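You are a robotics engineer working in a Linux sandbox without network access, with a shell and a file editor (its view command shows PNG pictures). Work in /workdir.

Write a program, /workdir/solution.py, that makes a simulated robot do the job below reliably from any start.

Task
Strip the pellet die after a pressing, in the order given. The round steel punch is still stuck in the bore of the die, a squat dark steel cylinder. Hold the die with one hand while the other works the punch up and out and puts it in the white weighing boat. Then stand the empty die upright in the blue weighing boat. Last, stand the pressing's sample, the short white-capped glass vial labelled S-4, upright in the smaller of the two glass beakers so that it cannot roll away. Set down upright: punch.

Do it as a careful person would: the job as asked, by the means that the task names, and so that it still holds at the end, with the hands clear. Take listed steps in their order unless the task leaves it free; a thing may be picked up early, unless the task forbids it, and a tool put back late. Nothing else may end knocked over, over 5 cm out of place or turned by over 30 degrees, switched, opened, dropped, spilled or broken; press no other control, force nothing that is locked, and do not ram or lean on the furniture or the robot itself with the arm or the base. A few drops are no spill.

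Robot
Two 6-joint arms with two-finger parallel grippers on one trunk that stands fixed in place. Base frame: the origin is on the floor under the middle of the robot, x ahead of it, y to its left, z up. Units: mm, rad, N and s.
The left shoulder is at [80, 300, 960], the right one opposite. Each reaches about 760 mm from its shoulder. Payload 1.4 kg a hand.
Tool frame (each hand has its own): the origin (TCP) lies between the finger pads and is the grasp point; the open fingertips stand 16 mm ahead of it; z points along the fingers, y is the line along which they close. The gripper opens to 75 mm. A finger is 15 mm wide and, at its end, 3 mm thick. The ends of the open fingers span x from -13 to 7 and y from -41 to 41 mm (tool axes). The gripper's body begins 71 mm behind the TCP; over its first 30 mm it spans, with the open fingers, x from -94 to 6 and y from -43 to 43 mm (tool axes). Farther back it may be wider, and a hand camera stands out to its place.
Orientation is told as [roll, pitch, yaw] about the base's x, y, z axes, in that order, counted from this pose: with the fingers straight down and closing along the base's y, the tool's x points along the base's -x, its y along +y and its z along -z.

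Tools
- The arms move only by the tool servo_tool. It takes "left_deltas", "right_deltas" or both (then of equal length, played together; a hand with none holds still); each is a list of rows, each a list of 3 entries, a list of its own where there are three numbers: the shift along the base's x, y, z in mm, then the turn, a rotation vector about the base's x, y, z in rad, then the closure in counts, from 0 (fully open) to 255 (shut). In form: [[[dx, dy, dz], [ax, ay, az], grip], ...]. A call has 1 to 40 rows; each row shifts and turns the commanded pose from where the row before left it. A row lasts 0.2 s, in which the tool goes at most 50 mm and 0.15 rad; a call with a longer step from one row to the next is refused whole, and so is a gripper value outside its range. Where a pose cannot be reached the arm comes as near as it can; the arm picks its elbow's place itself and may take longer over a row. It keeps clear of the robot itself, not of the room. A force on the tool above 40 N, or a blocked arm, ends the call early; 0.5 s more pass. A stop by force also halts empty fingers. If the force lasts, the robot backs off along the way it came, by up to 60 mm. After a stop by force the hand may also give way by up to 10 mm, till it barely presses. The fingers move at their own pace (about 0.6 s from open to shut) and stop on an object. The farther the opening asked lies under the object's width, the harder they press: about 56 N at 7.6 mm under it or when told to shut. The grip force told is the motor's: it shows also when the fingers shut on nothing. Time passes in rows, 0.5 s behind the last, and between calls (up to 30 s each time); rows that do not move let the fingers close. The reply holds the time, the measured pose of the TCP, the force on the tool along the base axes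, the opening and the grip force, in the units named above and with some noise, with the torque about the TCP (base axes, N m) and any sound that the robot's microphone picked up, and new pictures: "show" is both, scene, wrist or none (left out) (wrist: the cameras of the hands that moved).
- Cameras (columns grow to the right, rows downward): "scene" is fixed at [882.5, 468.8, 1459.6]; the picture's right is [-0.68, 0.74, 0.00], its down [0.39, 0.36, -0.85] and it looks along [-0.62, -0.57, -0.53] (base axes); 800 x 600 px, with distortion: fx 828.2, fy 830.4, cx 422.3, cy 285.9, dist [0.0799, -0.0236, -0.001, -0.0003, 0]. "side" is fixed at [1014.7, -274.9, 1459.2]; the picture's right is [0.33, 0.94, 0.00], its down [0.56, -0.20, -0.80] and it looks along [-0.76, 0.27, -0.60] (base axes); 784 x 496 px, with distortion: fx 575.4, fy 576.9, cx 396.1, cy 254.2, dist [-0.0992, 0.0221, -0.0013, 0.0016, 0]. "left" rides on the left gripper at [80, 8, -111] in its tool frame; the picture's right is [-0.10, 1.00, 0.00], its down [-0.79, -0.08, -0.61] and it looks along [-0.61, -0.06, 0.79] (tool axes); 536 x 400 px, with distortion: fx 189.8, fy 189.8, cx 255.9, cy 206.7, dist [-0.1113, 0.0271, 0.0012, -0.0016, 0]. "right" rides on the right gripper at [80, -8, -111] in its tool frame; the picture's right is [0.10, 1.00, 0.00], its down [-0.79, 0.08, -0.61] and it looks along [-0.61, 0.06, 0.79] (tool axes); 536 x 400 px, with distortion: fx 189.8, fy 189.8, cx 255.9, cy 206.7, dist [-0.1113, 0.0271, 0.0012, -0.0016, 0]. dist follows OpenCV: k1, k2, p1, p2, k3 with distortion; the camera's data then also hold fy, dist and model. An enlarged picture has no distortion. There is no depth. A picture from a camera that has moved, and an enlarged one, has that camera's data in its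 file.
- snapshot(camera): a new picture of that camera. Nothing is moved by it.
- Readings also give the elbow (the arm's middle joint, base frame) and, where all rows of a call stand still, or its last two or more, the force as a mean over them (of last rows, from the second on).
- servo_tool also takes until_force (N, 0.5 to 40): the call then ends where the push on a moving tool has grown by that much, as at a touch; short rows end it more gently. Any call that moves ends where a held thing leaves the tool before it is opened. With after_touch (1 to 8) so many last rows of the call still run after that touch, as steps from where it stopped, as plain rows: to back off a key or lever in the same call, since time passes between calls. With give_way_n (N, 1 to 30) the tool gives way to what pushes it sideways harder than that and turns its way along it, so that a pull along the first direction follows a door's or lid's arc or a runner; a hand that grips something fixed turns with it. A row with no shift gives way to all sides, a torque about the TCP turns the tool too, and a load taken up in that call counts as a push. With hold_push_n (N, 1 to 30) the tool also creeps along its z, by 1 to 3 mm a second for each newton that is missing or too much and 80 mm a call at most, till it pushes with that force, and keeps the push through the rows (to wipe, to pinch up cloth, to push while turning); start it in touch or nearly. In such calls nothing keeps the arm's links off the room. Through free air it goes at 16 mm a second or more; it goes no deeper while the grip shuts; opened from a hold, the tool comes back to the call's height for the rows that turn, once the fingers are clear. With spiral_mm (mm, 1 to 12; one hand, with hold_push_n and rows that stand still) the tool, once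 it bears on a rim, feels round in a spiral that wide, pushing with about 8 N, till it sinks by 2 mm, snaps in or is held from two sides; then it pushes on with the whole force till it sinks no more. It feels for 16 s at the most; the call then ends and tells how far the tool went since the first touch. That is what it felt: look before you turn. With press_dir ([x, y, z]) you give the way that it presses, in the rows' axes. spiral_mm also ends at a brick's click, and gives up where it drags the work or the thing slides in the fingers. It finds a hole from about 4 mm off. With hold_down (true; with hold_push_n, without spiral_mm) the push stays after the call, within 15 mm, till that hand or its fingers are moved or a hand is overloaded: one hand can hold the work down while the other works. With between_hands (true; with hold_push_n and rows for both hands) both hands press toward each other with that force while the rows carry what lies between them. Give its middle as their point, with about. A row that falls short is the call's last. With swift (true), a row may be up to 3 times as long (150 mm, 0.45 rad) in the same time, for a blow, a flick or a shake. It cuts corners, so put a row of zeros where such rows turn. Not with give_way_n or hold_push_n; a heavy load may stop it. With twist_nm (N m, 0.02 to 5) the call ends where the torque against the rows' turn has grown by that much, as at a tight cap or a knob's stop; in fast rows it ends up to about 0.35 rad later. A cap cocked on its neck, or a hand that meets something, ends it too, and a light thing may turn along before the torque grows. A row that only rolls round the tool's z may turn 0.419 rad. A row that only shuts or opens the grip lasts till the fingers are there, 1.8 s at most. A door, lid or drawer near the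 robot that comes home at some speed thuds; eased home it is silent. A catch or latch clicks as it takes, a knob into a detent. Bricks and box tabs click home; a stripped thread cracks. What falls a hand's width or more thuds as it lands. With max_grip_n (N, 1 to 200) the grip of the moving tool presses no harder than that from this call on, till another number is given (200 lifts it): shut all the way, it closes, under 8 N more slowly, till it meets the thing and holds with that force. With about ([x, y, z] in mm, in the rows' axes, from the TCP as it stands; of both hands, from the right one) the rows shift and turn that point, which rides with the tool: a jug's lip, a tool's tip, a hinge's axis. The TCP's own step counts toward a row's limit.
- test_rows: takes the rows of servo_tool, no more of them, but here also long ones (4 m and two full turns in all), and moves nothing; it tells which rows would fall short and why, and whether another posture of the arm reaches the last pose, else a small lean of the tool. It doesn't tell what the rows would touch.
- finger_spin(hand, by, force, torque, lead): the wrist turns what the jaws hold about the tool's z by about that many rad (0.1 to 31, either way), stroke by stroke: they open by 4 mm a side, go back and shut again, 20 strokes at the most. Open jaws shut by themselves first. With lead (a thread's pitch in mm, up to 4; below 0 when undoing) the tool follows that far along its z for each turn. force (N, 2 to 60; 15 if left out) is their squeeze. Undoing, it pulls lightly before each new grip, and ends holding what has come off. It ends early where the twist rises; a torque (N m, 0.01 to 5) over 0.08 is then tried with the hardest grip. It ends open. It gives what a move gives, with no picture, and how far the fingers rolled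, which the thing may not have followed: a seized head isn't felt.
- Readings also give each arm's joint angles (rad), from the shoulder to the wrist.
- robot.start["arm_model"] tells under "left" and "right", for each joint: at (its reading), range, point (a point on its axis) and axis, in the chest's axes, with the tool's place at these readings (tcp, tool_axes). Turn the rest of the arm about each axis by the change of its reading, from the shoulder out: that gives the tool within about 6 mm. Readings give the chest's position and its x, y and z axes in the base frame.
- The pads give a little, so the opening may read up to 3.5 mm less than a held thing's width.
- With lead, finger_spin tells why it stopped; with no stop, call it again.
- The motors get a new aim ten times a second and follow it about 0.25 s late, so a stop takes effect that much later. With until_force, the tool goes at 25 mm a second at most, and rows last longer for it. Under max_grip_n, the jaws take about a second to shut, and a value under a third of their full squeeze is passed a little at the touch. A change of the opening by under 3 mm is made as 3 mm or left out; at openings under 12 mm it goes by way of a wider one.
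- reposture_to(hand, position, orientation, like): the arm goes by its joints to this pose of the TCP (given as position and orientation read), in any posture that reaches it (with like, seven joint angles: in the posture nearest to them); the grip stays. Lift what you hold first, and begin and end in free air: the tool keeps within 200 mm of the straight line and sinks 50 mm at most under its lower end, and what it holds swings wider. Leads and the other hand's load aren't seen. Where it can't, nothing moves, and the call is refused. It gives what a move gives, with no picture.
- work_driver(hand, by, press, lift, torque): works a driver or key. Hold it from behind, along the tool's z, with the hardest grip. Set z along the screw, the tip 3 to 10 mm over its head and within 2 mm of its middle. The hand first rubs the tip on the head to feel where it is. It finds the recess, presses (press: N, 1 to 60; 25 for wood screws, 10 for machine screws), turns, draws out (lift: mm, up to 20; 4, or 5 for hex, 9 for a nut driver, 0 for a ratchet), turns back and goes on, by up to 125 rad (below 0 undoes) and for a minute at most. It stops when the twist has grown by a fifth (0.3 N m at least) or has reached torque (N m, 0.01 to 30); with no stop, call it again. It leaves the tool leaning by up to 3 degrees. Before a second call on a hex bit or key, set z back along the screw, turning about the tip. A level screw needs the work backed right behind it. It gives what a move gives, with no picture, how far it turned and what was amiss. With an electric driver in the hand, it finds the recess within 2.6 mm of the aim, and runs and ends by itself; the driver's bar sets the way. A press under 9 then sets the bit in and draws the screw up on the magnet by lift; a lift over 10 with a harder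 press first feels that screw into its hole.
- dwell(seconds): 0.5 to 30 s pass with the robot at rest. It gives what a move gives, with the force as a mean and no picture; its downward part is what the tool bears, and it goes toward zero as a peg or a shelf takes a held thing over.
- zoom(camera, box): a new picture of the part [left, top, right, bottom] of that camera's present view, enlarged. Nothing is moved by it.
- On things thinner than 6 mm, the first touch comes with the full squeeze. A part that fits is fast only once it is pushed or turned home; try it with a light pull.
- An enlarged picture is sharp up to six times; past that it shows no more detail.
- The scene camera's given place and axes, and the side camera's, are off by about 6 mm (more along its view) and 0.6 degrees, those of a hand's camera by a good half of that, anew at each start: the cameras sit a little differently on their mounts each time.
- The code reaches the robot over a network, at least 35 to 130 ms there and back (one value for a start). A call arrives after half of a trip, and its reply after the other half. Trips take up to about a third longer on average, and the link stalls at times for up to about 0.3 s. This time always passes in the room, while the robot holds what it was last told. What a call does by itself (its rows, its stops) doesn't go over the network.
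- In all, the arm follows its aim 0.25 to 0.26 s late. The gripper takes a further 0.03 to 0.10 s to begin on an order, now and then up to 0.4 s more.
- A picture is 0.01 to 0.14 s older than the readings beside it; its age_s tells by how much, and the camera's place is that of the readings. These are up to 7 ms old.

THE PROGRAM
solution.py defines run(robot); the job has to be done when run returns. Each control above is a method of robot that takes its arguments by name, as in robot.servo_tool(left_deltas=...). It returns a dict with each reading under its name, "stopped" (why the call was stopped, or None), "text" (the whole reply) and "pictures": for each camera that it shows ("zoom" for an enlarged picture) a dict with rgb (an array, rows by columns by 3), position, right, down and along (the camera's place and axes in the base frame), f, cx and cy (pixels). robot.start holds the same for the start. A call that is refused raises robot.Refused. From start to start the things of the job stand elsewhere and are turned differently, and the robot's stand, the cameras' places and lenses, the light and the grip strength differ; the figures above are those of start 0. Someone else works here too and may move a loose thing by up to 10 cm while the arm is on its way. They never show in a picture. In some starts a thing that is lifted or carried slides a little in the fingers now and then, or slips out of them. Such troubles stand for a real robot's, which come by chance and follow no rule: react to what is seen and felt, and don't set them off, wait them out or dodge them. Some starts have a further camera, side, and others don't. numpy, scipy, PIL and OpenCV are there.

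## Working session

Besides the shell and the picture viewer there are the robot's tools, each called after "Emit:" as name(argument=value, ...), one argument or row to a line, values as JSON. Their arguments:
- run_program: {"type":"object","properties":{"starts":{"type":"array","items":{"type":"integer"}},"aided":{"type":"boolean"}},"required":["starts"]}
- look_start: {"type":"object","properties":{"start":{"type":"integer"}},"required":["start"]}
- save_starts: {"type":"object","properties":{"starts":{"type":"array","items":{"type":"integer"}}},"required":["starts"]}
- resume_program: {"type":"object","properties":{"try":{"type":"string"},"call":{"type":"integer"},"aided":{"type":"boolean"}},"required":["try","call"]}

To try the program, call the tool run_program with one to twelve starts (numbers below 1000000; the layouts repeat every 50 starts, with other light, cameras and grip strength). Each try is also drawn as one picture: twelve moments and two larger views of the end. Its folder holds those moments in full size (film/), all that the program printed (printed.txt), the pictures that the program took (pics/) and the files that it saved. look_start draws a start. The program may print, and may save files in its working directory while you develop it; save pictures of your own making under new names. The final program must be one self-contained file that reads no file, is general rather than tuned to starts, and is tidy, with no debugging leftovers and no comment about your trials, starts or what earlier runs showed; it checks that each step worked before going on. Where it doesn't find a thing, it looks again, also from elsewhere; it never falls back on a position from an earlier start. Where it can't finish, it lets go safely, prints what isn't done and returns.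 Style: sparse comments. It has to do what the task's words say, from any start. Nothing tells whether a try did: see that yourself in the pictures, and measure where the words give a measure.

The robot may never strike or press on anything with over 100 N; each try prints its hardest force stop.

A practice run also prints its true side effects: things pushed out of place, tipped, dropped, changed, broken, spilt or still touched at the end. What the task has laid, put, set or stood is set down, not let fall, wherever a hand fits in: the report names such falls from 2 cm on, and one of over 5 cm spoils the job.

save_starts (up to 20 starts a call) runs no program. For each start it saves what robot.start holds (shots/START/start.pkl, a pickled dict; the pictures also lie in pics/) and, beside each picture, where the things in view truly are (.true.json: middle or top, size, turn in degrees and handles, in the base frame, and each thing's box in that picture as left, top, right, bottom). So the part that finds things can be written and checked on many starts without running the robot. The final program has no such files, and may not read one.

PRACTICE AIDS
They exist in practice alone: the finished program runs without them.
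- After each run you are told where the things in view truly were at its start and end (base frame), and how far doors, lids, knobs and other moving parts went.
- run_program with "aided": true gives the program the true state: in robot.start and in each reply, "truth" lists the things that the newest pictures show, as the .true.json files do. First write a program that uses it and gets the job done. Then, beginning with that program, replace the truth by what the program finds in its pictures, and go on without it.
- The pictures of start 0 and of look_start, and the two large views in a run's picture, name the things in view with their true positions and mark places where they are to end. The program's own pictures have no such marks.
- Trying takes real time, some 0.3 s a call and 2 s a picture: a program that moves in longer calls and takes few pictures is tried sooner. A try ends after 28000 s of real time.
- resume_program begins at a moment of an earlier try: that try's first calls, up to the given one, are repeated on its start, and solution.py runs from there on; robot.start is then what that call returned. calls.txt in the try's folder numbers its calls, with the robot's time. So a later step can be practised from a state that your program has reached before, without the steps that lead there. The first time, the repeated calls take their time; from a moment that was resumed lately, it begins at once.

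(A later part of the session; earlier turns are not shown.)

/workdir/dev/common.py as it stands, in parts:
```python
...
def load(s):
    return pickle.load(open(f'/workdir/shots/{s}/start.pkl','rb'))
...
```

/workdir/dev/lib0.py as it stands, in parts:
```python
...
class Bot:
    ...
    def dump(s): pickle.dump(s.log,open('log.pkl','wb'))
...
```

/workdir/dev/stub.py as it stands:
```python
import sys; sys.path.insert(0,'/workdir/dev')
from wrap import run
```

Emit:
run_program(
  starts=[40,41,42,43,44,45,46,47,48,49],
  aided=false,
)

```text
start 40: the program ran to its end; ended at 180 s after 180 calls; force stops 0; side effects: none; picture: runs/029_start40/film.png
truly, at the start (base frame, mm): pellet die middle [500.0, 50.0, 880.0], turned -90.0 degrees; die punch middle [500.0, 50.0, 893.0], turned -90.0 degrees; weighing boat middle [472.0, 145.0, 870.0], turned -17.0 degrees; weighing boat middle [622.0, 43.0, 870.0], turned -119.0 degrees; vial middle [460.0, -150.0, 890.0], turned -90.0 degrees; small beaker middle [555.0, -90.0, 898.0], turned 98.0 degrees; vial cap middle [460.0, -150.0, 917.0], turned -90.0 degrees; stirring rod middle [680.0, -300.0, 863.0], turned -88.0 degrees; teaspoon middle [690.0, 280.0, 867.0], turned -86.0 degrees; tall vial middle [700.0, 500.0, 908.0], turned -90.0 degrees; vial cap middle [700.0, 500.0, 953.0], turned -90.0 degrees; pellet press power button middle [780.0, -355.0, 955.0], slid to -0.0 (shut 0.0, open 2.0); top bench unit drawer middle [650.0, -550.0, 688.0], slid to 0.0 (shut 0.0, open 475.0); balance tare button middle [802.0, 250.0, 917.0], slid to -0.0 (shut 0.0, open 2.0); pellet press release button middle [807.0, -355.0, 976.0], slid to -0.0 (shut 0.0, open 2.0); vortex mixer middle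 [767.0, -520.0, 897.0], turned -90.0 degrees
truly, at the end (base frame, mm): pellet die middle [620.0, 44.0, 887.0], turned -85.0 degrees; die punch middle [471.0, 146.0, 889.0], turned -50.0 degrees; weighing boat middle [473.0, 144.0, 870.0], turned -17.0 degrees; weighing boat middle [620.0, 44.0, 870.0], turned -119.0 degrees; vial middle [555.0, -90.0, 893.0], turned -85.0 degrees; small beaker middle [555.0, -90.0, 898.0], turned 98.0 degrees; vial cap middle [555.0, -90.0, 920.0], turned -85.0 degrees; stirring rod middle [680.0, -300.0, 863.0], turned -88.0 degrees; teaspoon middle [690.0, 280.0, 867.0], turned -86.0 degrees; vial cap middle [700.0, 500.0, 953.0], turned -90.0 degrees; tall vial middle [700.0, 500.0, 908.0], turned -90.0 degrees
truly, parts that move: pellet press power button slides from 0 (shut) to 2 (open) mm: -0 at the start, -0 to -0 on the way, -0 at the end; top bench unit drawer slides from 0 (shut) to 475 (open) mm: 0 at the start, 0 to 0 on the way, 0 at the end; balance tare button slides from 0 (shut) to 2 (open) mm: -0 at the start, -0 to -0 on the way, -0 at the end; pellet press release button slides from 0 (shut) to 2 (open) mm: -0 at the start, -0 to -0 on the way, -0 at the end; balance right door slides from 0 (shut) to 150 (open) mm: 0 at the start, 0 to 0 on the way, 0 at the end; pellet press guard door turns from 0 (shut) to 115 (open) degrees: 0 at the start, 0 to 0 on the way, 0 at the end; pellet press start button slides from 0 (shut) to 2 (open) mm: -0 at the start, -0 to -0 on the way, -0 at the end; mixer cup slides from 0 (shut) to 3 (open) mm: -0 at the start, -0 to -0 on the way, -0 at the end
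Done: the punch, the die and the vial stand in their places.

start 41: the program ran to its end; ended at 155 s after 162 calls; force stops 0; side effects: none; picture: runs/029_start41/film.png
truly, at the start (base frame, mm): pellet die middle [450.0, 50.0, 880.0], turned -90.0 degrees; die punch middle [450.0, 50.0, 893.0], turned -90.0 degrees; weighing boat middle [450.0, 138.0, 870.0], turned -159.0 degrees; weighing boat middle [551.0, 131.0, 870.0], turned -162.0 degrees; vial middle [410.0, -150.0, 890.0], turned -90.0 degrees; small beaker middle [565.0, -139.0, 898.0], turned 121.0 degrees; vial cap middle [410.0, -150.0, 917.0], turned -90.0 degrees; stirring rod middle [630.0, -300.0, 863.0], turned -88.0 degrees; teaspoon middle [640.0, 280.0, 867.0], turned -86.0 degrees; tall vial middle [650.0, 500.0, 908.0], turned -90.0 degrees; vial cap middle [650.0, 500.0, 953.0], turned -90.0 degrees; pellet press power button middle [730.0, -355.0, 955.0], slid to -0.0 (shut 0.0, open 2.0); balance tare button middle [752.0, 250.0, 917.0], slid to -0.0 (shut 0.0, open 2.0); pellet press release button middle [757.0, -355.0, 976.0], slid to -0.0 (shut 0.0, open 2.0); vortex mixer middle [717.0, -520.0, 897.0], turned -90.0 degrees; mixer cup middle [720.0, -520.0, 942.0], slid to -0.0 (shut 0.0, open 3.0)
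truly, at the end (base frame, mm): pellet die middle [549.0, 133.0, 887.0], turned -58.0 degrees; die punch middle [447.0, 142.0, 889.0], turned -69.0 degrees; weighing boat middle [452.0, 137.0, 870.0], turned -159.0 degrees; weighing boat middle [549.0, 133.0, 870.0], turned -162.0 degrees; vial middle [566.0, -134.0, 893.0], turned -89.0 degrees; small beaker middle [564.0, -139.0, 898.0], turned 121.0 degrees; vial cap middle [566.0, -134.0, 920.0], turned -89.0 degrees; stirring rod middle [630.0, -300.0, 863.0], turned -88.0 degrees; vial cap middle [650.0, 500.0, 953.0], turned -90.0 degrees; teaspoon middle [640.0, 280.0, 867.0], turned -86.0 degrees; tall vial middle [650.0, 500.0, 908.0], turned -90.0 degrees; pellet press power button middle [730.0, -355.0, 955.0], slid to -0.0 (shut 0.0, open 2.0); pellet press release button middle [757.0, -355.0, 976.0], slid to -0.0 (shut 0.0, open 2.0)
truly, parts that move: pellet press power button slides from 0 (shut) to 2 (open) mm: -0 at the start, -0 to -0 on the way, -0 at the end; balance tare button slides from 0 (shut) to 2 (open) mm: -0 at the start, -0 to -0 on the way, -0 at the end; pellet press release button slides from 0 (shut) to 2 (open) mm: -0 at the start, -0 to -0 on the way, -0 at the end; mixer cup slides from 0 (shut) to 3 (open) mm: -0 at the start, -0 to -0 on the way, -0 at the end; pellet press guard door turns from 0 (shut) to 115 (open) degrees: 0 at the start, 0 to 0 on the way, 0 at the end; balance right door slides from 0 (shut) to 150 (open) mm: 0 at the start, 0 to 0 on the way, 0 at the end; pellet press start button slides from 0 (shut) to 2 (open) mm: -0 at the start, -0 to -0 on the way, -0 at the end
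Done: the punch, the die and the vial stand in their places.

start 42: the program ran to its end; ended at 167 s after 154 calls; force stops 0; side effects: none; picture: runs/029_start42/film.png
truly, at the start (base frame, mm): pellet die middle [500.0, 0.0, 880.0], turned -90.0 degrees; die punch middle [500.0, 0.0, 893.0], turned -90.0 degrees; weighing boat middle [584.0, 72.0, 870.0], turned -171.0 degrees; weighing boat middle [632.0, -52.0, 870.0], turned 7.0 degrees; vial middle [460.0, -200.0, 890.0], turned -90.0 degrees; small beaker middle [533.0, -164.0, 898.0], turned -95.0 degrees; vial cap middle [460.0, -200.0, 917.0], turned -90.0 degrees; stirring rod middle [680.0, -350.0, 863.0], turned -88.0 degrees; teaspoon middle [690.0, 230.0, 867.0], turned -86.0 degrees; tall vial middle [700.0, 450.0, 908.0], turned -90.0 degrees; vial cap middle [700.0, 450.0, 953.0], turned -90.0 degrees; pellet press power button middle [780.0, -405.0, 955.0], slid to -0.0 (shut 0.0, open 2.0); balance tare button middle [802.0, 200.0, 917.0], slid to -0.0 (shut 0.0, open 2.0); pellet press release button middle [807.0, -405.0, 976.0], slid to -0.0 (shut 0.0, open 2.0); top bench unit drawer middle [650.0, -600.0, 688.0], slid to 0.0 (shut 0.0, open 475.0); tall vial middle [700.0, 627.0, 911.0], turned -80.0 degrees
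truly, at the end (base frame, mm): pellet die middle [632.0, -53.0, 887.0], turned -100.0 degrees; die punch middle [577.0, 75.0, 889.0], turned -19.0 degrees; weighing boat middle [584.0, 72.0, 870.0], turned -171.0 degrees; weighing boat middle [632.0, -53.0, 870.0], turned 7.0 degrees; vial middle [532.0, -164.0, 893.0], turned -86.0 degrees; small beaker middle [533.0, -163.0, 898.0], turned -96.0 degrees; vial cap middle [532.0, -164.0, 920.0], turned -86.0 degrees; stirring rod middle [680.0, -350.0, 863.0], turned -88.0 degrees; vial cap middle [700.0, 450.0, 953.0], turned -90.0 degrees; tall vial middle [700.0, 450.0, 908.0], turned -90.0 degrees; teaspoon middle [690.0, 230.0, 867.0], turned -86.0 degrees
truly, parts that move: pellet press power button slides from 0 (shut) to 2 (open) mm: -0 at the start, -0 to -0 on the way, -0 at the end; balance tare button slides from 0 (shut) to 2 (open) mm: -0 at the start, -0 to -0 on the way, -0 at the end; pellet press release button slides from 0 (shut) to 2 (open) mm: -0 at the start, -0 to -0 on the way, -0 at the end; top bench unit drawer slides from 0 (shut) to 475 (open) mm: 0 at the start, 0 to 0 on the way, 0 at the end; balance right door slides from 0 (shut) to 150 (open) mm: 0 at the start, 0 to 0 on the way, 0 at the end; pellet press guard door turns from 0 (shut) to 115 (open) degrees: 0 at the start, 0 to 0 on the way, 0 at the end; pellet press start button slides from 0 (shut) to 2 (open) mm: -0 at the start, -0 to -0 on the way, -0 at the end; mixer cup slides from 0 (shut) to 3 (open) mm: -0 at the start, -0 to -0 on the way, -0 at the end
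Done: the punch, the die and the vial stand in their places.

start 43: the program ran to its end; ended at 167 s after 164 calls; force stops 0; side effects: none; picture: runs/029_start43/film.png
truly, at the start (base frame, mm): pellet die middle [500.0, 150.0, 880.0], turned -90.0 degrees; die punch middle [500.0, 150.0, 893.0], turned -90.0 degrees; weighing boat middle [441.0, 247.0, 870.0], turned 0.0 degrees; weighing boat middle [540.0, 59.0, 870.0], turned 166.0 degrees; vial middle [460.0, -50.0, 890.0], turned -90.0 degrees; small beaker middle [626.0, -122.0, 898.0], turned 9.0 degrees; vial cap middle [460.0, -50.0, 917.0], turned -90.0 degrees; stirring rod middle [680.0, -200.0, 863.0], turned -88.0 degrees; top bench unit drawer middle [650.0, -450.0, 688.0], slid to 0.0 (shut 0.0, open 475.0); magnetic stir bar middle [691.0, -540.0, 864.0], turned -70.0 degrees; vortex mixer middle [767.0, -420.0, 897.0], turned -90.0 degrees; pellet press power button middle [780.0, -255.0, 955.0], slid to -0.0 (shut 0.0, open 2.0); teaspoon middle [690.0, 380.0, 867.0], turned -86.0 degrees; mixer cup middle [770.0, -420.0, 942.0], slid to -0.0 (shut 0.0, open 3.0); pellet press release button middle [807.0, -255.0, 976.0], slid to -0.0 (shut 0.0, open 2.0); second bench unit drawer middle [650.0, -450.0, 566.0], slid to 0.0 (shut 0.0, open 475.0)
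truly, at the end (base frame, mm): pellet die middle [540.0, 59.0, 887.0], turned -80.0 degrees; die punch middle [439.0, 248.0, 889.0], turned -19.0 degrees; weighing boat middle [443.0, 247.0, 870.0], turned -1.0 degrees; weighing boat middle [540.0, 59.0, 870.0], turned 166.0 degrees; vial middle [630.0, -123.0, 893.0], turned -96.0 degrees; small beaker middle [627.0, -123.0, 898.0], turned 13.0 degrees; vial cap middle [630.0, -123.0, 920.0], turned -96.0 degrees; teaspoon middle [690.0, 380.0, 867.0], turned -86.0 degrees; stirring rod middle [680.0, -200.0, 863.0], turned -88.0 degrees
truly, parts that move: top bench unit drawer slides from 0 (shut) to 475 (open) mm: 0 at the start, 0 to 0 on the way, 0 at the end; pellet press power button slides from 0 (shut) to 2 (open) mm: -0 at the start, -0 to -0 on the way, -0 at the end; mixer cup slides from 0 (shut) to 3 (open) mm: -0 at the start, -0 to -0 on the way, -0 at the end; pellet press release button slides from 0 (shut) to 2 (open) mm: -0 at the start, -0 to -0 on the way, -0 at the end; second bench unit drawer slides from 0 (shut) to 475 (open) mm: 0 at the start, 0 to 0 on the way, 0 at the end; balance tare button slides from 0 (shut) to 2 (open) mm: -0 at the start, -0 to -0 on the way, -0 at the end; pellet press guard door turns from 0 (shut) to 115 (open) degrees: 0 at the start, 0 to 0 on the way, 0 at the end; pellet press start button slides from 0 (shut) to 2 (open) mm: -0 at the start, -0 to -0 on the way, -0 at the end
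Done: the punch, the die and the vial stand in their places.

start 44: the program ran to its end; ended at 147 s after 149 calls; force stops 0; side effects: none; picture: runs/029_start44/film.png
truly, at the start (base frame, mm): pellet die middle [450.0, 0.0, 880.0], turned -90.0 degrees; die punch middle [450.0, 0.0, 893.0], turned -90.0 degrees; weighing boat middle [425.0, 236.0, 870.0], turned -152.0 degrees; weighing boat middle [557.0, 46.0, 870.0], turned -39.0 degrees; vial middle [410.0, -200.0, 890.0], turned -90.0 degrees; small beaker middle [524.0, -158.0, 898.0], turned 37.0 degrees; vial cap middle [410.0, -200.0, 917.0], turned -90.0 degrees; stirring rod middle [630.0, -350.0, 863.0], turned -88.0 degrees; teaspoon middle [640.0, 230.0, 867.0], turned -86.0 degrees; pellet press power button middle [730.0, -405.0, 955.0], slid to -0.0 (shut 0.0, open 2.0); tall vial middle [650.0, 450.0, 908.0], turned -90.0 degrees; vial cap middle [650.0, 450.0, 953.0], turned -90.0 degrees; pellet press release button middle [757.0, -405.0, 976.0], slid to -0.0 (shut 0.0, open 2.0); top bench unit drawer middle [600.0, -600.0, 688.0], slid to 0.0 (shut 0.0, open 475.0); vortex mixer middle [717.0, -570.0, 897.0], turned -90.0 degrees; pellet press start button middle [785.0, -405.0, 998.0], slid to -0.0 (shut 0.0, open 2.0)
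truly, at the end (base frame, mm): pellet die middle [558.0, 46.0, 887.0], turned -80.0 degrees; die punch middle [425.0, 236.0, 889.0], turned -30.0 degrees; weighing boat middle [428.0, 235.0, 870.0], turned -152.0 degrees; weighing boat middle [558.0, 46.0, 870.0], turned -39.0 degrees; vial middle [527.0, -156.0, 893.0], turned -90.0 degrees; small beaker middle [524.0, -158.0, 898.0], turned 37.0 degrees; vial cap middle [527.0, -156.0, 920.0], turned -90.0 degrees; vial cap middle [650.0, 450.0, 953.0], turned -90.0 degrees; stirring rod middle [630.0, -350.0, 863.0], turned -88.0 degrees; tall vial middle [650.0, 450.0, 908.0], turned -90.0 degrees; teaspoon middle [640.0, 230.0, 867.0], turned -86.0 degrees; pellet press power button middle [730.0, -405.0, 955.0], slid to -0.0 (shut 0.0, open 2.0); pellet press release button middle [757.0, -405.0, 976.0], slid to -0.0 (shut 0.0, open 2.0); vial cap middle [650.0, 627.0, 956.0], turned -80.0 degrees; tall vial middle [650.0, 627.0, 911.0], turned -80.0 degrees
truly, parts that move: pellet press power button slides from 0 (shut) to 2 (open) mm: -0 at the start, -0 to -0 on the way, -0 at the end; pellet press release button slides from 0 (shut) to 2 (open) mm: -0 at the start, -0 to -0 on the way, -0 at the end; top bench unit drawer slides from 0 (shut) to 475 (open) mm: 0 at the start, 0 to 0 on the way, 0 at the end; pellet press start button slides from 0 (shut) to 2 (open) mm: -0 at the start, -0 to -0 on the way, -0 at the end; balance tare button slides from 0 (shut) to 2 (open) mm: -0 at the start, -0 to -0 on the way, -0 at the end; balance right door slides from 0 (shut) to 150 (open) mm: 0 at the start, 0 to 0 on the way, 0 at the end; pellet press guard door turns from 0 (shut) to 115 (open) degrees: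 0 at the start, 0 to 0 on the way, 0 at the end; mixer cup slides from 0 (shut) to 3 (open) mm: -0 at the start, -0 to -0 on the way, -0 at the end
Done: the punch, the die and the vial stand in their places.

start 45: the program ran to its end; ended at 174 s after 167 calls; force stops 0; side effects: none; picture: runs/029_start45/film.png
truly, at the start (base frame, mm): pellet die middle [450.0, 0.0, 880.0], turned -90.0 degrees; die punch middle [450.0, 0.0, 893.0], turned -90.0 degrees; weighing boat middle [507.0, 287.0, 870.0], turned -119.0 degrees; weighing boat middle [539.0, -68.0, 870.0], turned 34.0 degrees; vial middle [410.0, -200.0, 890.0], turned -90.0 degrees; small beaker middle [575.0, -171.0, 898.0], turned 139.0 degrees; vial cap middle [410.0, -200.0, 917.0], turned -90.0 degrees; stirring rod middle [630.0, -350.0, 863.0], turned -88.0 degrees; teaspoon middle [640.0, 230.0, 867.0], turned -86.0 degrees; tall vial middle [650.0, 450.0, 908.0], turned -90.0 degrees; vial cap middle [650.0, 450.0, 953.0], turned -90.0 degrees; pellet press power button middle [730.0, -405.0, 955.0], slid to -0.0 (shut 0.0, open 2.0); balance tare button middle [752.0, 200.0, 917.0], slid to -0.0 (shut 0.0, open 2.0); pellet press release button middle [757.0, -405.0, 976.0], slid to -0.0 (shut 0.0, open 2.0); vortex mixer middle [717.0, -570.0, 897.0], turned -90.0 degrees; pellet press start button middle [785.0, -405.0, 998.0], slid to -0.0 (shut 0.0, open 2.0)
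truly, at the end (base frame, mm): pellet die middle [538.0, -70.0, 887.0], turned -106.0 degrees; die punch middle [499.0, 289.0, 889.0], turned -5.0 degrees; weighing boat middle [507.0, 287.0, 870.0], turned -119.0 degrees; weighing boat middle [538.0, -70.0, 870.0], turned 35.0 degrees; vial middle [576.0, -170.0, 893.0], turned -95.0 degrees; small beaker middle [575.0, -171.0, 898.0], turned 139.0 degrees; vial cap middle [576.0, -170.0, 920.0], turned -95.0 degrees; stirring rod middle [630.0, -350.0, 863.0], turned -88.0 degrees; vial cap middle [650.0, 450.0, 953.0], turned -90.0 degrees; tall vial middle [650.0, 450.0, 908.0], turned -90.0 degrees; teaspoon middle [640.0, 230.0, 867.0], turned -86.0 degrees; pellet press power button middle [730.0, -405.0, 955.0], slid to -0.0 (shut 0.0, open 2.0); pellet press release button middle [757.0, -405.0, 976.0], slid to -0.0 (shut 0.0, open 2.0); vial cap middle [650.0, 627.0, 956.0], turned -80.0 degrees
truly, parts that move: pellet press power button slides from 0 (shut) to 2 (open) mm: -0 at the start, -0 to -0 on the way, -0 at the end; balance tare button slides from 0 (shut) to 2 (open) mm: -0 at the start, -0 to -0 on the way, -0 at the end; pellet press release button slides from 0 (shut) to 2 (open) mm: -0 at the start, -0 to -0 on the way, -0 at the end; pellet press start button slides from 0 (shut) to 2 (open) mm: -0 at the start, -0 to -0 on the way, -0 at the end; pellet press guard door turns from 0 (shut) to 115 (open) degrees: 0 at the start, 0 to 0 on the way, 0 at the end; pellet press ram slides from 0 (shut) to 10 (open) mm: -0 at the start, -0 to -0 on the way, -0 at the end; mixer cup slides from 0 (shut) to 3 (open) mm: -0 at the start, -0 to -0 on the way, -0 at the end; pellet press screw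 pad slides from 0 (shut) to 70 (open) mm: 0 at the start, 0 to 0 on the way, 0 at the end
Done: the punch, the die and the vial stand in their places.

start 46: the program ran to its end; ended at 255 s after 220 calls; force stops 0; side effects: none; picture: runs/029_start46/film.png
truly, at the start (base frame, mm): pellet die middle [450.0, -50.0, 880.0], turned -90.0 degrees; die punch middle [450.0, -50.0, 893.0], turned -90.0 degrees; weighing boat middle [476.0, 198.0, 870.0], turned 128.0 degrees; weighing boat middle [538.0, -143.0, 870.0], turned -125.0 degrees; vial middle [410.0, -250.0, 890.0], turned -90.0 degrees; small beaker middle [497.0, -263.0, 898.0], turned 22.0 degrees; vial cap middle [410.0, -250.0, 917.0], turned -90.0 degrees; tall vial middle [650.0, 400.0, 908.0], turned -90.0 degrees; vial cap middle [650.0, 400.0, 953.0], turned -90.0 degrees; teaspoon middle [640.0, 180.0, 867.0], turned -86.0 degrees; stirring rod middle [630.0, -400.0, 863.0], turned -88.0 degrees; tall vial middle [650.0, 577.0, 911.0], turned -80.0 degrees; vial cap middle [650.0, 577.0, 956.0], turned -80.0 degrees; balance tare button middle [752.0, 150.0, 917.0], slid to -0.0 (shut 0.0, open 2.0); vial middle [650.0, 608.0, 893.0], turned -88.0 degrees; vial cap middle [650.0, 608.0, 920.0], turned -88.0 degrees
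truly, at the end (base frame, mm): pellet die middle [537.0, -145.0, 887.0], turned 36.0 degrees; die punch middle [471.0, 201.0, 889.0], turned 0.0 degrees; weighing boat middle [478.0, 198.0, 870.0], turned 128.0 degrees; weighing boat middle [537.0, -145.0, 870.0], turned -126.0 degrees; vial middle [499.0, -262.0, 893.0], turned -95.0 degrees; small beaker middle [497.0, -263.0, 898.0], turned 22.0 degrees; vial cap middle [499.0, -262.0, 920.0], turned -95.0 degrees; vial cap middle [650.0, 400.0, 953.0], turned -90.0 degrees; tall vial middle [650.0, 400.0, 908.0], turned -90.0 degrees; stirring rod middle [630.0, -400.0, 863.0], turned -88.0 degrees; teaspoon middle [640.0, 180.0, 867.0], turned -86.0 degrees; vial cap middle [650.0, 577.0, 956.0], turned -80.0 degrees; tall vial middle [650.0, 577.0, 911.0], turned -80.0 degrees; vial cap middle [650.0, 608.0, 920.0], turned -88.0 degrees
truly, parts that move: balance tare button slides from 0 (shut) to 2 (open) mm: -0 at the start, -0 to -0 on the way, -0 at the end; pellet press power button slides from 0 (shut) to 2 (open) mm: -0 at the start, -0 to -0 on the way, -0 at the end; pellet press release button slides from 0 (shut) to 2 (open) mm: -0 at the start, -0 to -0 on the way, -0 at the end; mixer cup slides from 0 (shut) to 3 (open) mm: -0 at the start, -0 to -0 on the way, -0 at the end
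Setback: the die left the fingers.
Done: the punch, the die and the vial stand in their places.

start 47: the program ran to its end; ended at 161 s after 146 calls; force stops 0; side effects: none; picture: runs/029_start47/film.png
truly, at the start (base frame, mm): pellet die middle [500.0, 0.0, 880.0], turned -90.0 degrees; die punch middle [500.0, 0.0, 893.0], turned -90.0 degrees; weighing boat middle [589.0, 76.0, 870.0], turned 38.0 degrees; weighing boat middle [591.0, -89.0, 870.0], turned -146.0 degrees; vial middle [460.0, -200.0, 890.0], turned -90.0 degrees; small beaker middle [590.0, -319.0, 898.0], turned -66.0 degrees; vial cap middle [460.0, -200.0, 917.0], turned -90.0 degrees; stirring rod middle [680.0, -350.0, 863.0], turned -88.0 degrees; teaspoon middle [690.0, 230.0, 867.0], turned -86.0 degrees; tall vial middle [700.0, 450.0, 908.0], turned -90.0 degrees; vial cap middle [700.0, 450.0, 953.0], turned -90.0 degrees; pellet press power button middle [780.0, -405.0, 955.0], slid to -0.0 (shut 0.0, open 2.0); balance tare button middle [802.0, 200.0, 917.0], slid to -0.0 (shut 0.0, open 2.0); pellet press release button middle [807.0, -405.0, 976.0], slid to -0.0 (shut 0.0, open 2.0); top bench unit drawer middle [650.0, -600.0, 688.0], slid to 0.0 (shut 0.0, open 475.0); tall vial middle [700.0, 627.0, 911.0], turned -80.0 degrees
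truly, at the end (base frame, mm): pellet die middle [589.0, -91.0, 887.0], turned -96.0 degrees; die punch middle [583.0, 77.0, 889.0], turned -29.0 degrees; weighing boat middle [590.0, 76.0, 870.0], turned 37.0 degrees; weighing boat middle [589.0, -91.0, 870.0], turned -146.0 degrees; vial middle [595.0, -320.0, 893.0], turned -100.0 degrees; small beaker middle [590.0, -319.0, 898.0], turned -66.0 degrees; vial cap middle [595.0, -320.0, 920.0], turned -100.0 degrees; stirring rod middle [680.0, -350.0, 863.0], turned -88.0 degrees; vial cap middle [700.0, 450.0, 953.0], turned -90.0 degrees; tall vial middle [700.0, 450.0, 908.0], turned -90.0 degrees; teaspoon middle [690.0, 230.0, 867.0], turned -86.0 degrees
truly, parts that move: pellet press power button slides from 0 (shut) to 2 (open) mm: -0 at the start, -0 to -0 on the way, -0 at the end; balance tare button slides from 0 (shut) to 2 (open) mm: -0 at the start, -0 to -0 on the way, -0 at the end; pellet press release button slides from 0 (shut) to 2 (open) mm: -0 at the start, -0 to -0 on the way, -0 at the end; top bench unit drawer slides from 0 (shut) to 475 (open) mm: 0 at the start, 0 to 0 on the way, 0 at the end; balance right door slides from 0 (shut) to 150 (open) mm: 0 at the start, 0 to 0 on the way, 0 at the end; pellet press guard door turns from 0 (shut) to 115 (open) degrees: 0 at the start, 0 to 0 on the way, 0 at the end; pellet press start button slides from 0 (shut) to 2 (open) mm: -0 at the start, -0 to -0 on the way, -0 at the end; mixer cup slides from 0 (shut) to 3 (open) mm: -0 at the start, -0 to -0 on the way, -0 at the end
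Done: the punch, the die and the vial stand in their places.

start 48: the program ran to its end; ended at 170 s after 168 calls; force stops 0; side effects: none; picture: runs/029_start48/film.png
truly, at the start (base frame, mm): pellet die middle [400.0, -50.0, 880.0], turned -90.0 degrees; die punch middle [400.0, -50.0, 893.0], turned -90.0 degrees; weighing boat middle [432.0, 243.0, 870.0], turned -121.0 degrees; weighing boat middle [520.0, -71.0, 870.0], turned -75.0 degrees; vial middle [360.0, -250.0, 890.0], turned -90.0 degrees; small beaker middle [447.0, -239.0, 898.0], turned -103.0 degrees; stirring rod middle [580.0, -400.0, 863.0], turned -88.0 degrees; vial cap middle [360.0, -250.0, 917.0], turned -90.0 degrees; pellet press power button middle [680.0, -455.0, 955.0], slid to -0.0 (shut 0.0, open 2.0); pellet press release button middle [707.0, -455.0, 976.0], slid to -0.0 (shut 0.0, open 2.0); tall vial middle [600.0, 400.0, 908.0], turned -90.0 degrees; vial cap middle [600.0, 400.0, 953.0], turned -90.0 degrees; teaspoon middle [590.0, 180.0, 867.0], turned -86.0 degrees; vortex mixer middle [667.0, -620.0, 897.0], turned -90.0 degrees; mixer cup middle [670.0, -620.0, 942.0], slid to -0.0 (shut 0.0, open 3.0); tall vial middle [600.0, 577.0, 911.0], turned -80.0 degrees
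truly, at the end (base frame, mm): pellet die middle [518.0, -71.0, 887.0], turned -100.0 degrees; die punch middle [432.0, 245.0, 889.0], turned -14.0 degrees; weighing boat middle [433.0, 243.0, 870.0], turned -121.0 degrees; weighing boat middle [518.0, -71.0, 870.0], turned -74.0 degrees; vial middle [445.0, -240.0, 893.0], turned -90.0 degrees; small beaker middle [447.0, -239.0, 898.0], turned -103.0 degrees; vial cap middle [445.0, -240.0, 920.0], turned -90.0 degrees; vial cap middle [600.0, 400.0, 953.0], turned -90.0 degrees; tall vial middle [600.0, 400.0, 908.0], turned -90.0 degrees; stirring rod middle [580.0, -400.0, 863.0], turned -88.0 degrees; teaspoon middle [590.0, 180.0, 867.0], turned -86.0 degrees; pellet press power button middle [680.0, -455.0, 955.0], slid to -0.0 (shut 0.0, open 2.0); pellet press release button middle [707.0, -455.0, 976.0], slid to -0.0 (shut 0.0, open 2.0); pellet press guard door middle [761.0, -379.0, 1100.0], turned to 0.0 degrees (shut 0.0, open 115.0); balance tare button middle [702.0, 150.0, 917.0], slid to -0.0 (shut 0.0, open 2.0); vial rack middle [617.0, 624.0, 888.0], turned -90.0 degrees
truly, parts that move: pellet press power button slides from 0 (shut) to 2 (open) mm: -0 at the start, -0 to -0 on the way, -0 at the end; pellet press release button slides from 0 (shut) to 2 (open) mm: -0 at the start, -0 to -0 on the way, -0 at the end; mixer cup slides from 0 (shut) to 3 (open) mm: -0 at the start, -0 to -0 on the way, -0 at the end; balance tare button slides from 0 (shut) to 2 (open) mm: -0 at the start, -0 to -0 on the way, -0 at the end; pellet press guard door turns from 0 (shut) to 115 (open) degrees: 0 at the start, 0 to 0 on the way, 0 at the end; balance right door slides from 0 (shut) to 150 (open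) mm: 0 at the start, 0 to 0 on the way, 0 at the end; pellet press start button slides from 0 (shut) to 2 (open) mm: -0 at the start, -0 to -0 on the way, -0 at the end
Done: the punch, the die and the vial stand in their places.

start 49: the program ran to its end; ended at 918 s after 691 calls; force stops 0; side effects: vial in3/cap tipped; vial in3/cap on the floor; vial in3 broken; boat was pushed out of place; vial in3/cap was pushed out of place; picture: runs/029_start49/film.png
truly, at the start (base frame, mm): pellet die middle [500.0, 0.0, 880.0], turned -90.0 degrees; die punch middle [500.0, 0.0, 893.0], turned -90.0 degrees; weighing boat middle [465.0, 272.0, 870.0], turned -8.0 degrees; weighing boat middle [609.0, -112.0, 870.0], turned -89.0 degrees; vial middle [460.0, -200.0, 890.0], turned -90.0 degrees; small beaker middle [574.0, -206.0, 898.0], turned 83.0 degrees; vial cap middle [460.0, -200.0, 917.0], turned -90.0 degrees; stirring rod middle [680.0, -350.0, 863.0], turned -88.0 degrees; teaspoon middle [690.0, 230.0, 867.0], turned -86.0 degrees; tall vial middle [700.0, 450.0, 908.0], turned -90.0 degrees; vial cap middle [700.0, 450.0, 953.0], turned -90.0 degrees; pellet press power button middle [780.0, -405.0, 955.0], slid to -0.0 (shut 0.0, open 2.0); balance tare button middle [802.0, 200.0, 917.0], slid to -0.0 (shut 0.0, open 2.0); pellet press release button middle [807.0, -405.0, 976.0], slid to -0.0 (shut 0.0, open 2.0); top bench unit drawer middle [650.0, -600.0, 688.0], slid to 0.0 (shut 0.0, open 475.0); tall vial middle [700.0, 627.0, 911.0], turned -80.0 degrees
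truly, at the end (base frame, mm): pellet die middle [544.0, -473.0, 887.0], turned 101.0 degrees; die punch middle [464.0, 272.0, 889.0], turned 0.0 degrees; weighing boat middle [467.0, 272.0, 870.0], turned -8.0 degrees; weighing boat middle [544.0, -473.0, 870.0], turned -22.0 degrees; small beaker middle [574.0, -206.0, 898.0], turned 83.0 degrees; stirring rod middle [680.0, -350.0, 863.0], turned -88.0 degrees; vial cap middle [700.0, 450.0, 953.0], turned -90.0 degrees; tall vial middle [700.0, 450.0, 908.0], turned -90.0 degrees; teaspoon middle [690.0, 230.0, 867.0], turned -86.0 degrees
truly, parts that move: pellet press power button slides from 0 (shut) to 2 (open) mm: -0 at the start, -0 to -0 on the way, -0 at the end; balance tare button slides from 0 (shut) to 2 (open) mm: -0 at the start, -0 to -0 on the way, -0 at the end; pellet press release button slides from 0 (shut) to 2 (open) mm: -0 at the start, -0 to -0 on the way, -0 at the end; top bench unit drawer slides from 0 (shut) to 475 (open) mm: 0 at the start, 0 to 0 on the way, 0 at the end; pellet press guard door turns from 0 (shut) to 115 (open) degrees: 0 at the start, 0 to 0 on the way, 0 at the end; pellet press start button slides from 0 (shut) to 2 (open) mm: -0 at the start, -0 to -0 on the way, -0 at the end; pellet press ram slides from 0 (shut) to 10 (open) mm: -0 at the start, -0 to -0 on the way, -0 at the end; mixer cup slides from 0 (shut) to 3 (open) mm: -0 at the start, -0 to -0 on the way, -0 at the end
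Setback: the die left the fingers.
Setback: the blue boat isn't where it was.
Setback: stopped in row 2 (right hand): the arm was blocked; the commanded pose is now the measured one.
Setback: the die left the fingers.
Setback: the die left the fingers.
Setback: the die isn't where it was.
Setback: the blue boat isn't where it was.
Setback: the die left the fingers.
Setback: the blue boat isn't where it was.
Stopped because the vial isn't to be seen. Not done: vial into the small beaker.
```

View /workdir/runs/029_start49/film.png

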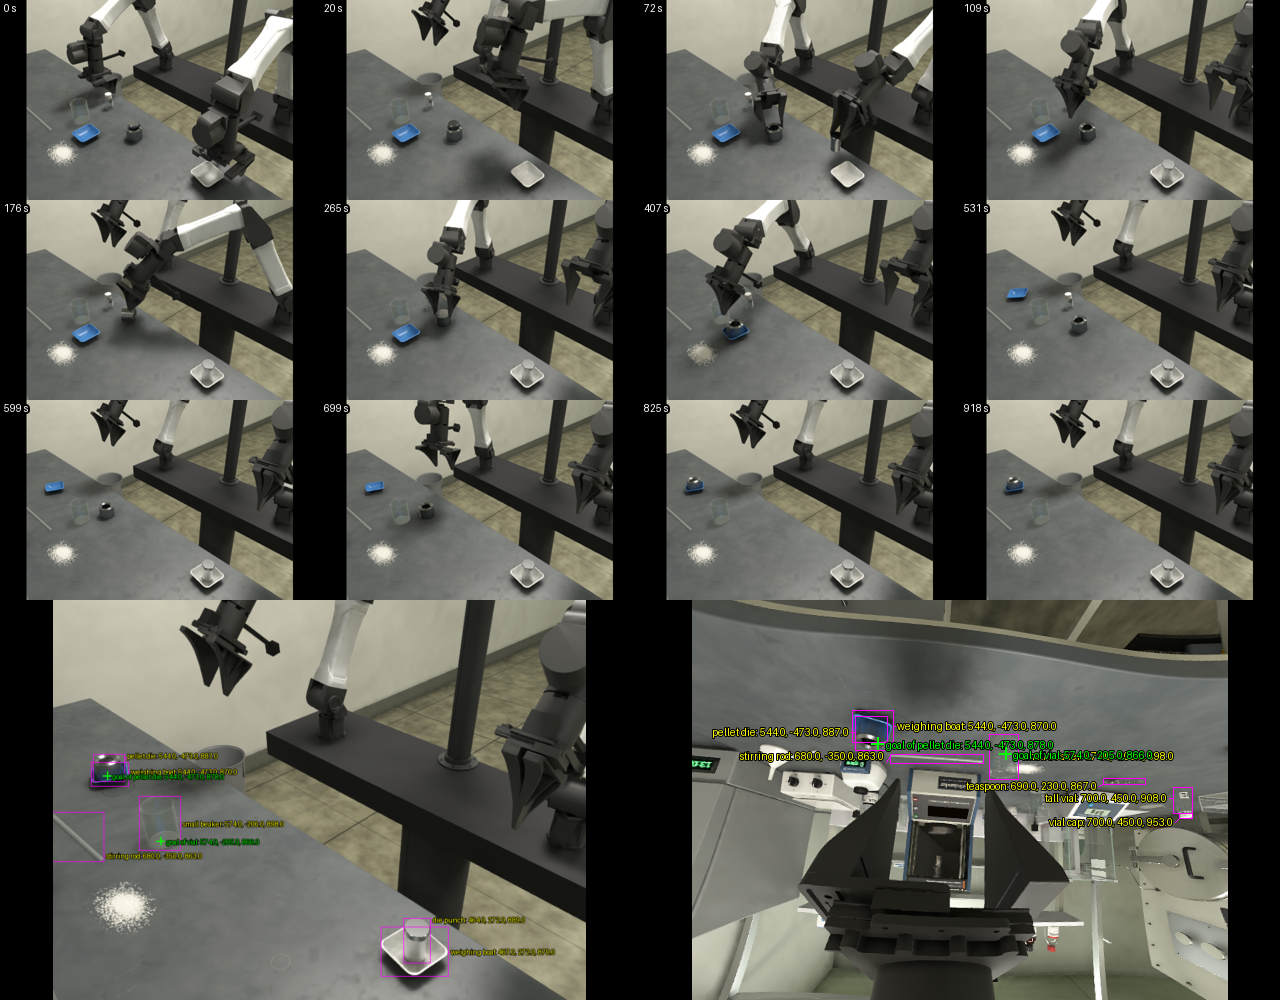

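```bash
cd /workdir; awk '{print $1,$2,$4}' runs/029_start49/calls.txt | sed -n 60,330p | awk '{k=$3; if(k!=p){printf "\n%s %s %s",$1,$2,k; n=1} else printf "."; p=k}' | head -120 | paste -sd' ' | fold -w 220; head -3 runs/029_start49/calls.txt
```

```text
 60 52.8 servo_tool 61 52.9 zoom 62 54.7 servo_tool........... 74 72.2 zoom. 76 75.5 servo_tool. 78 76.3 zoom. 80 78.0 servo_tool........ 89 91.4 zoom..... 95 97.2 servo_tool 96 97.3 zoom 97 99.1 servo_tool. 99 100.0 zoo
m 100 101.5 servo_tool 101 101.5 zoom 102 103.0 servo_tool 103 103.0 zoom 104 104.8 servo_tool.. 107 106.8 zoom 108 108.8 servo_tool. 110 112.9 zoom....... 118 123.4 servo_tool 119 123.5 zoom 120 125.3 servo_tool 121 125
.4 zoom 122 127.2 servo_tool.. 125 128.8 zoom 126 130.2 servo_tool.. 129 131.9 zoom 130 134.0 servo_tool.... 135 137.6 zoom 136 144.4 servo_tool 137 144.5 zoom 138 145.7 servo_tool...... 145 158.1 zoom... 149 162.4 servo
_tool 150 162.5 zoom 151 167.1 servo_tool 152 167.2 zoom. 154 174.4 servo_tool 155 174.5 zoom 156 176.2 servo_tool 157 176.3 zoom 158 178.0 servo_tool 159 178.1 zoom 160 179.5 servo_tool. 162 180.4 zoom 163 182.1 servo_t
ool.. 166 184.5 zoom 167 198.6 servo_tool. 169 199.5 zoom 170 200.8 servo_tool....... 178 212.4 zoom..... 184 219.6 servo_tool 185 219.7 zoom 186 221.4 servo_tool 187 221.4 zoom 188 223.1 servo_tool 189 223.4 zoom 190 22
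4.7 servo_tool.. 193 226.3 zoom 194 228.0 servo_tool.. 197 230.3 zoom 198 235.1 servo_tool 199 235.2 zoom 200 236.5 servo_tool...... 207 249.9 zoom..... 213 255.3 servo_tool 214 255.3 zoom 215 257.1 servo_tool 216 257.3 
zoom 217 259.0 servo_tool 218 259.1 zoom 219 260.3 servo_tool... 223 262.9 zoom 224 264.7 servo_tool.. 227 267.0 zoom 228 269.1 servo_tool 229 269.2 zoom. 231 272.9 servo_tool 232 272.9 zoom 233 275.3 servo_tool. 235 276
.1 zoom 236 279.3 servo_tool............ 249 292.5 zoom 250 293.8 servo_tool.......... 261 306.3 zoom....... 269 317.0 servo_tool. 271 317.8 zoom 272 319.7 servo_tool. 274 320.5 zoom 275 322.2 servo_tool 276 322.2 zoom 2
77 323.8 servo_tool... 281 326.3 zoom 282 328.1 servo_tool... 286 330.9 zoom 287 338.8 servo_tool. 289 339.6 zoom 290 341.0 servo_tool...... 297 351.7 zoom..... 303 358.2 servo_tool 304 358.3 zoom 305 360.0 servo_tool 30
6 360.1 zoom 307 361.8 servo_tool 308 361.8 zoom 309 363.3 servo_tool... 313 365.7 zoom 314 367.7 servo_tool.. 317 369.7 zoom 318 374.7 servo_tool. 320 380.3 zoom....... 328 388.1 servo_tool 329 388.2 zoom 330 389.9 serv
o_tool
1 2.8 s servo_tool
2 3.6 s servo_tool
3 3.6 s zoom
```

```bash
cd /workdir; cat > dev/pics.py <<'E'
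import sys,glob,cv2,numpy as np
d=sys.argv[1]; ims=[]
for k in sys.argv[2].split(','):
    f=glob.glob(f'/workdir/runs/{d}/pics/{int(k):03d}_*.png')
    if not f: continue
    im=cv2.imread(f[0]); im=(255*(im/255.)**.75).astype(np.uint8); im=cv2.resize(im,(400,300),interpolation=cv2.INTER_AREA); cv2.putText(im,k,(4,16),0,0.5,(0,255,255),2); ims.append(im)
while len(ims)%4: ims.append(ims[0]*0)
cv2.imwrite('/workdir/dev/tiles.jpg',np.vstack([np.hstack(ims[i:i+4]) for i in range(0,len(ims),4)]))
E
python dev/pics.py 029_start49 107,113,114,115,119,129,135,137,148,150,152,153,155,166,169,181
```

```text
(no output)
```

View /workdir/dev/tiles.jpg

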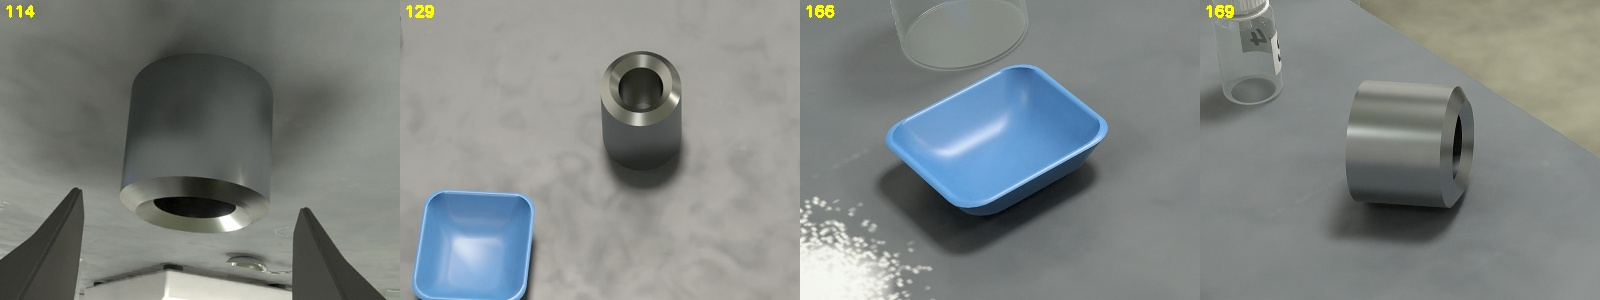

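```bash
cd /workdir; cp solution.py dev/final_a.py; cp dev/stub.py solution.py; cat dev/plan.py
```

```text
PLAN={}
```

Emit:
run_program(
  starts=[49],
  aided=true,
)

```text
start 49: the program ran to its end; ended at 154 s after 159 calls; force stops 0; side effects: none; picture: runs/030_start49/film.png
truly, at the start (base frame, mm): pellet die middle [500.0, 0.0, 880.0], turned -90.0 degrees; die punch middle [500.0, 0.0, 893.0], turned -90.0 degrees; weighing boat middle [465.0, 272.0, 870.0], turned -8.0 degrees; weighing boat middle [609.0, -112.0, 870.0], turned -89.0 degrees; vial middle [460.0, -200.0, 890.0], turned -90.0 degrees; small beaker middle [574.0, -206.0, 898.0], turned 83.0 degrees; vial cap middle [460.0, -200.0, 917.0], turned -90.0 degrees; stirring rod middle [680.0, -350.0, 863.0], turned -88.0 degrees; teaspoon middle [690.0, 230.0, 867.0], turned -86.0 degrees; tall vial middle [700.0, 450.0, 908.0], turned -90.0 degrees; vial cap middle [700.0, 450.0, 953.0], turned -90.0 degrees; pellet press power button middle [780.0, -405.0, 955.0], slid to -0.0 (shut 0.0, open 2.0); balance tare button middle [802.0, 200.0, 917.0], slid to -0.0 (shut 0.0, open 2.0); pellet press release button middle [807.0, -405.0, 976.0], slid to -0.0 (shut 0.0, open 2.0); top bench unit drawer middle [650.0, -600.0, 688.0], slid to 0.0 (shut 0.0, open 475.0); tall vial middle [700.0, 627.0, 911.0], turned -80.0 degrees
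truly, at the end (base frame, mm): pellet die middle [609.0, -112.0, 887.0], turned -100.0 degrees; die punch middle [463.0, 274.0, 889.0], turned 1.0 degrees; weighing boat middle [467.0, 272.0, 870.0], turned -8.0 degrees; weighing boat middle [609.0, -112.0, 870.0], turned -89.0 degrees; vial middle [575.0, -206.0, 893.0], turned -90.0 degrees; small beaker middle [574.0, -206.0, 898.0], turned 83.0 degrees; vial cap middle [575.0, -206.0, 920.0], turned -90.0 degrees; vial cap middle [700.0, 450.0, 953.0], turned -90.0 degrees; stirring rod middle [680.0, -350.0, 863.0], turned -88.0 degrees; tall vial middle [700.0, 450.0, 908.0], turned -90.0 degrees; teaspoon middle [690.0, 230.0, 867.0], turned -86.0 degrees
truly, parts that move: pellet press power button slides from 0 (shut) to 2 (open) mm: -0 at the start, -0 to -0 on the way, -0 at the end; balance tare button slides from 0 (shut) to 2 (open) mm: -0 at the start, -0 to -0 on the way, -0 at the end; pellet press release button slides from 0 (shut) to 2 (open) mm: -0 at the start, -0 to -0 on the way, -0 at the end; top bench unit drawer slides from 0 (shut) to 475 (open) mm: 0 at the start, 0 to 0 on the way, 0 at the end; pellet press guard door turns from 0 (shut) to 115 (open) degrees: 0 at the start, 0 to 0 on the way, 0 at the end; pellet press start button slides from 0 (shut) to 2 (open) mm: -0 at the start, -0 to -0 on the way, -0 at the end; pellet press ram slides from 0 (shut) to 10 (open) mm: -0 at the start, -0 to -0 on the way, -0 at the end; pellet press screw pad slides from 0 (shut) to 70 (open) mm: 0 at the start, 0 to 0 on the way, 0 at the end
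Done: the punch, the die and the vial stand in their places.
```

```bash
cd /workdir; cat runs/029_start49/pics/114_zoom.json | cut -c1-600; python - <<'E'
import glob,json,os
calls=[l.split() for l in open('/workdir/runs/029_start49/calls.txt')]
pc=[c for c in calls if c[3] in('zoom','snapshot')]
fs=sorted(f for f in glob.glob('/workdir/runs/029_start49/pics/*.json') if not os.path.basename(f).startswith('000') and 'true' not in f)
print(len(pc),len(fs))
out=[]
for c,f in zip(pc,fs):
    j=json.load(open(f)); p=j['position']
    out.append((int(os.path.basename(f)[:3]),c[0],c[1],'F' if p[2]>1300 else 'H',[round(v) for v in p]))
import pickle; pickle.dump(out,open('/workdir/dev/pc.pkl','wb'))
print(' '.join(f'{o[0]}:{o[2]}{o[3]}' for o in out if 100<float(o[2])<620))
E
```

```text
{"position": [379.9, -78.0, 948.7], "right": [-0.5196, 0.8524, -0.0575], "down": [0.1912, 0.1815, 0.9647], "along": [0.8327, 0.4903, -0.2573], "f": 550.2, "cx": 268.1, "cy": 332.3, "age_s": 0.072}
363 363
114:101.5H 117:103.0H 121:106.8H 125:112.9F 126:113.2F 127:113.5F 128:113.7F 129:114.0F 130:114.3F 131:117.1F 133:117.4F 136:123.5H 138:125.4H 142:128.8H 147:131.9H 154:137.6H 156:144.5H 166:158.1F 167:158.4F 168:158.8F 169:159.1F 171:162.5H 174:167.2F 175:167.5F 177:174.5H 180:176.3H 182:178.1H 185:180.4H 189:184.5H 193:199.5H 203:212.4F 204:212.8F 205:213.2F 206:213.6F 207:213.8F 208:214.2F 210:219.7H 212:221.4H 214:223.4H 219:226.3H 223:230.3H 225:235.2H 235:249.9F 236:250.3F 237:250.6F 238:250.8F 239:251.1F 240:251.6F 242:255.3H 244:257.3H 246:259.1H 251:262.9H 256:267.0H 258:269.2H 259:270.1H 261:272.9H 264:276.1H 279:292.5H 292:306.3F 293:306.6F 294:306.9F 295:307.2F 296:307.5F 297:307.8F 298:310.2F 300:310.4F 303:317.8H 306:320.5H 308:322.2H 313:326.3H 319:330.9H 322:339.6H 331:351.7F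 332:352.1F 333:352.4F 334:352.7F 335:352.9F 336:353.2F 338:358.3H 340:360.1H 342:361.8H 348:365.7H 352:369.7H 355:380.3F 356:380.6F 357:380.9F 358:381.2F 359:381.5F 360:381.7F 361:383.8F 362:384.1F 365:388.2H 367:390.0H 369:391.5H 375:396.1H 380:401.0H 382:402.9H 383:403.4H 387:410.4F 388:410.8F 389:411.2F 390:411.6F 391:412.0F 392:412.3F 393:412.6F 395:417.6H 397:421.8F 398:422.2F 399:422.5F 400:422.9F 401:423.1F 402:423.4F 403:423.6F 405:427.7H 411:432.1H 415:435.1H 418:437.2H 422:441.0H 424:442.9H 425:443.7F 427:445.4H 428:446.2F 430:447.6H 431:448.2F 433:449.8H 434:450.6F 437:452.4H 445:463.2F 446:463.5F 447:463.9F 448:464.2F 449:464.6F 450:465.0F 452:469.2H 455:471.9H 457:473.3H 459:474.7H 465:479.4H 467:480.9H 468:481.5H 471:485.1H 472:485.6H 485:501.4F 486:501.7F 488:502.0F 489:502.3F 490:502.6F 491:502.9F 492:505.3F 493:505.6F 495:512.4H 497:514.2H 501:517.6H 504:519.9H 508:524.0H 512:530.9F 513:531.2F 514:531.5F 515:532.2F 517:536.6H 519:540.4F 520:542.5F 521:542.8F 522:544.7F 523:545.1F 524:545.4F 525:545.8F 526:546.2F 527:546.5F 529:550.3H 532:552.9H 534:554.5H 540:559.1H 544:563.0H 546:567.3H 547:568.0H 551:571.9H 554:577.0H 565:592.7F 566:593.1F 567:593.4F 568:594.0F 569:594.3F 570:594.6F 571:594.9F 572:595.2F 573:595.5F 574:595.7F 575:597.5F 576:599.4F 577:601.2F 578:603.4F 579:605.2F 580:607.1F 581:609.0F 582:611.5F 583:613.5F 584:615.5F 585:617.7F 586:619.3F
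```

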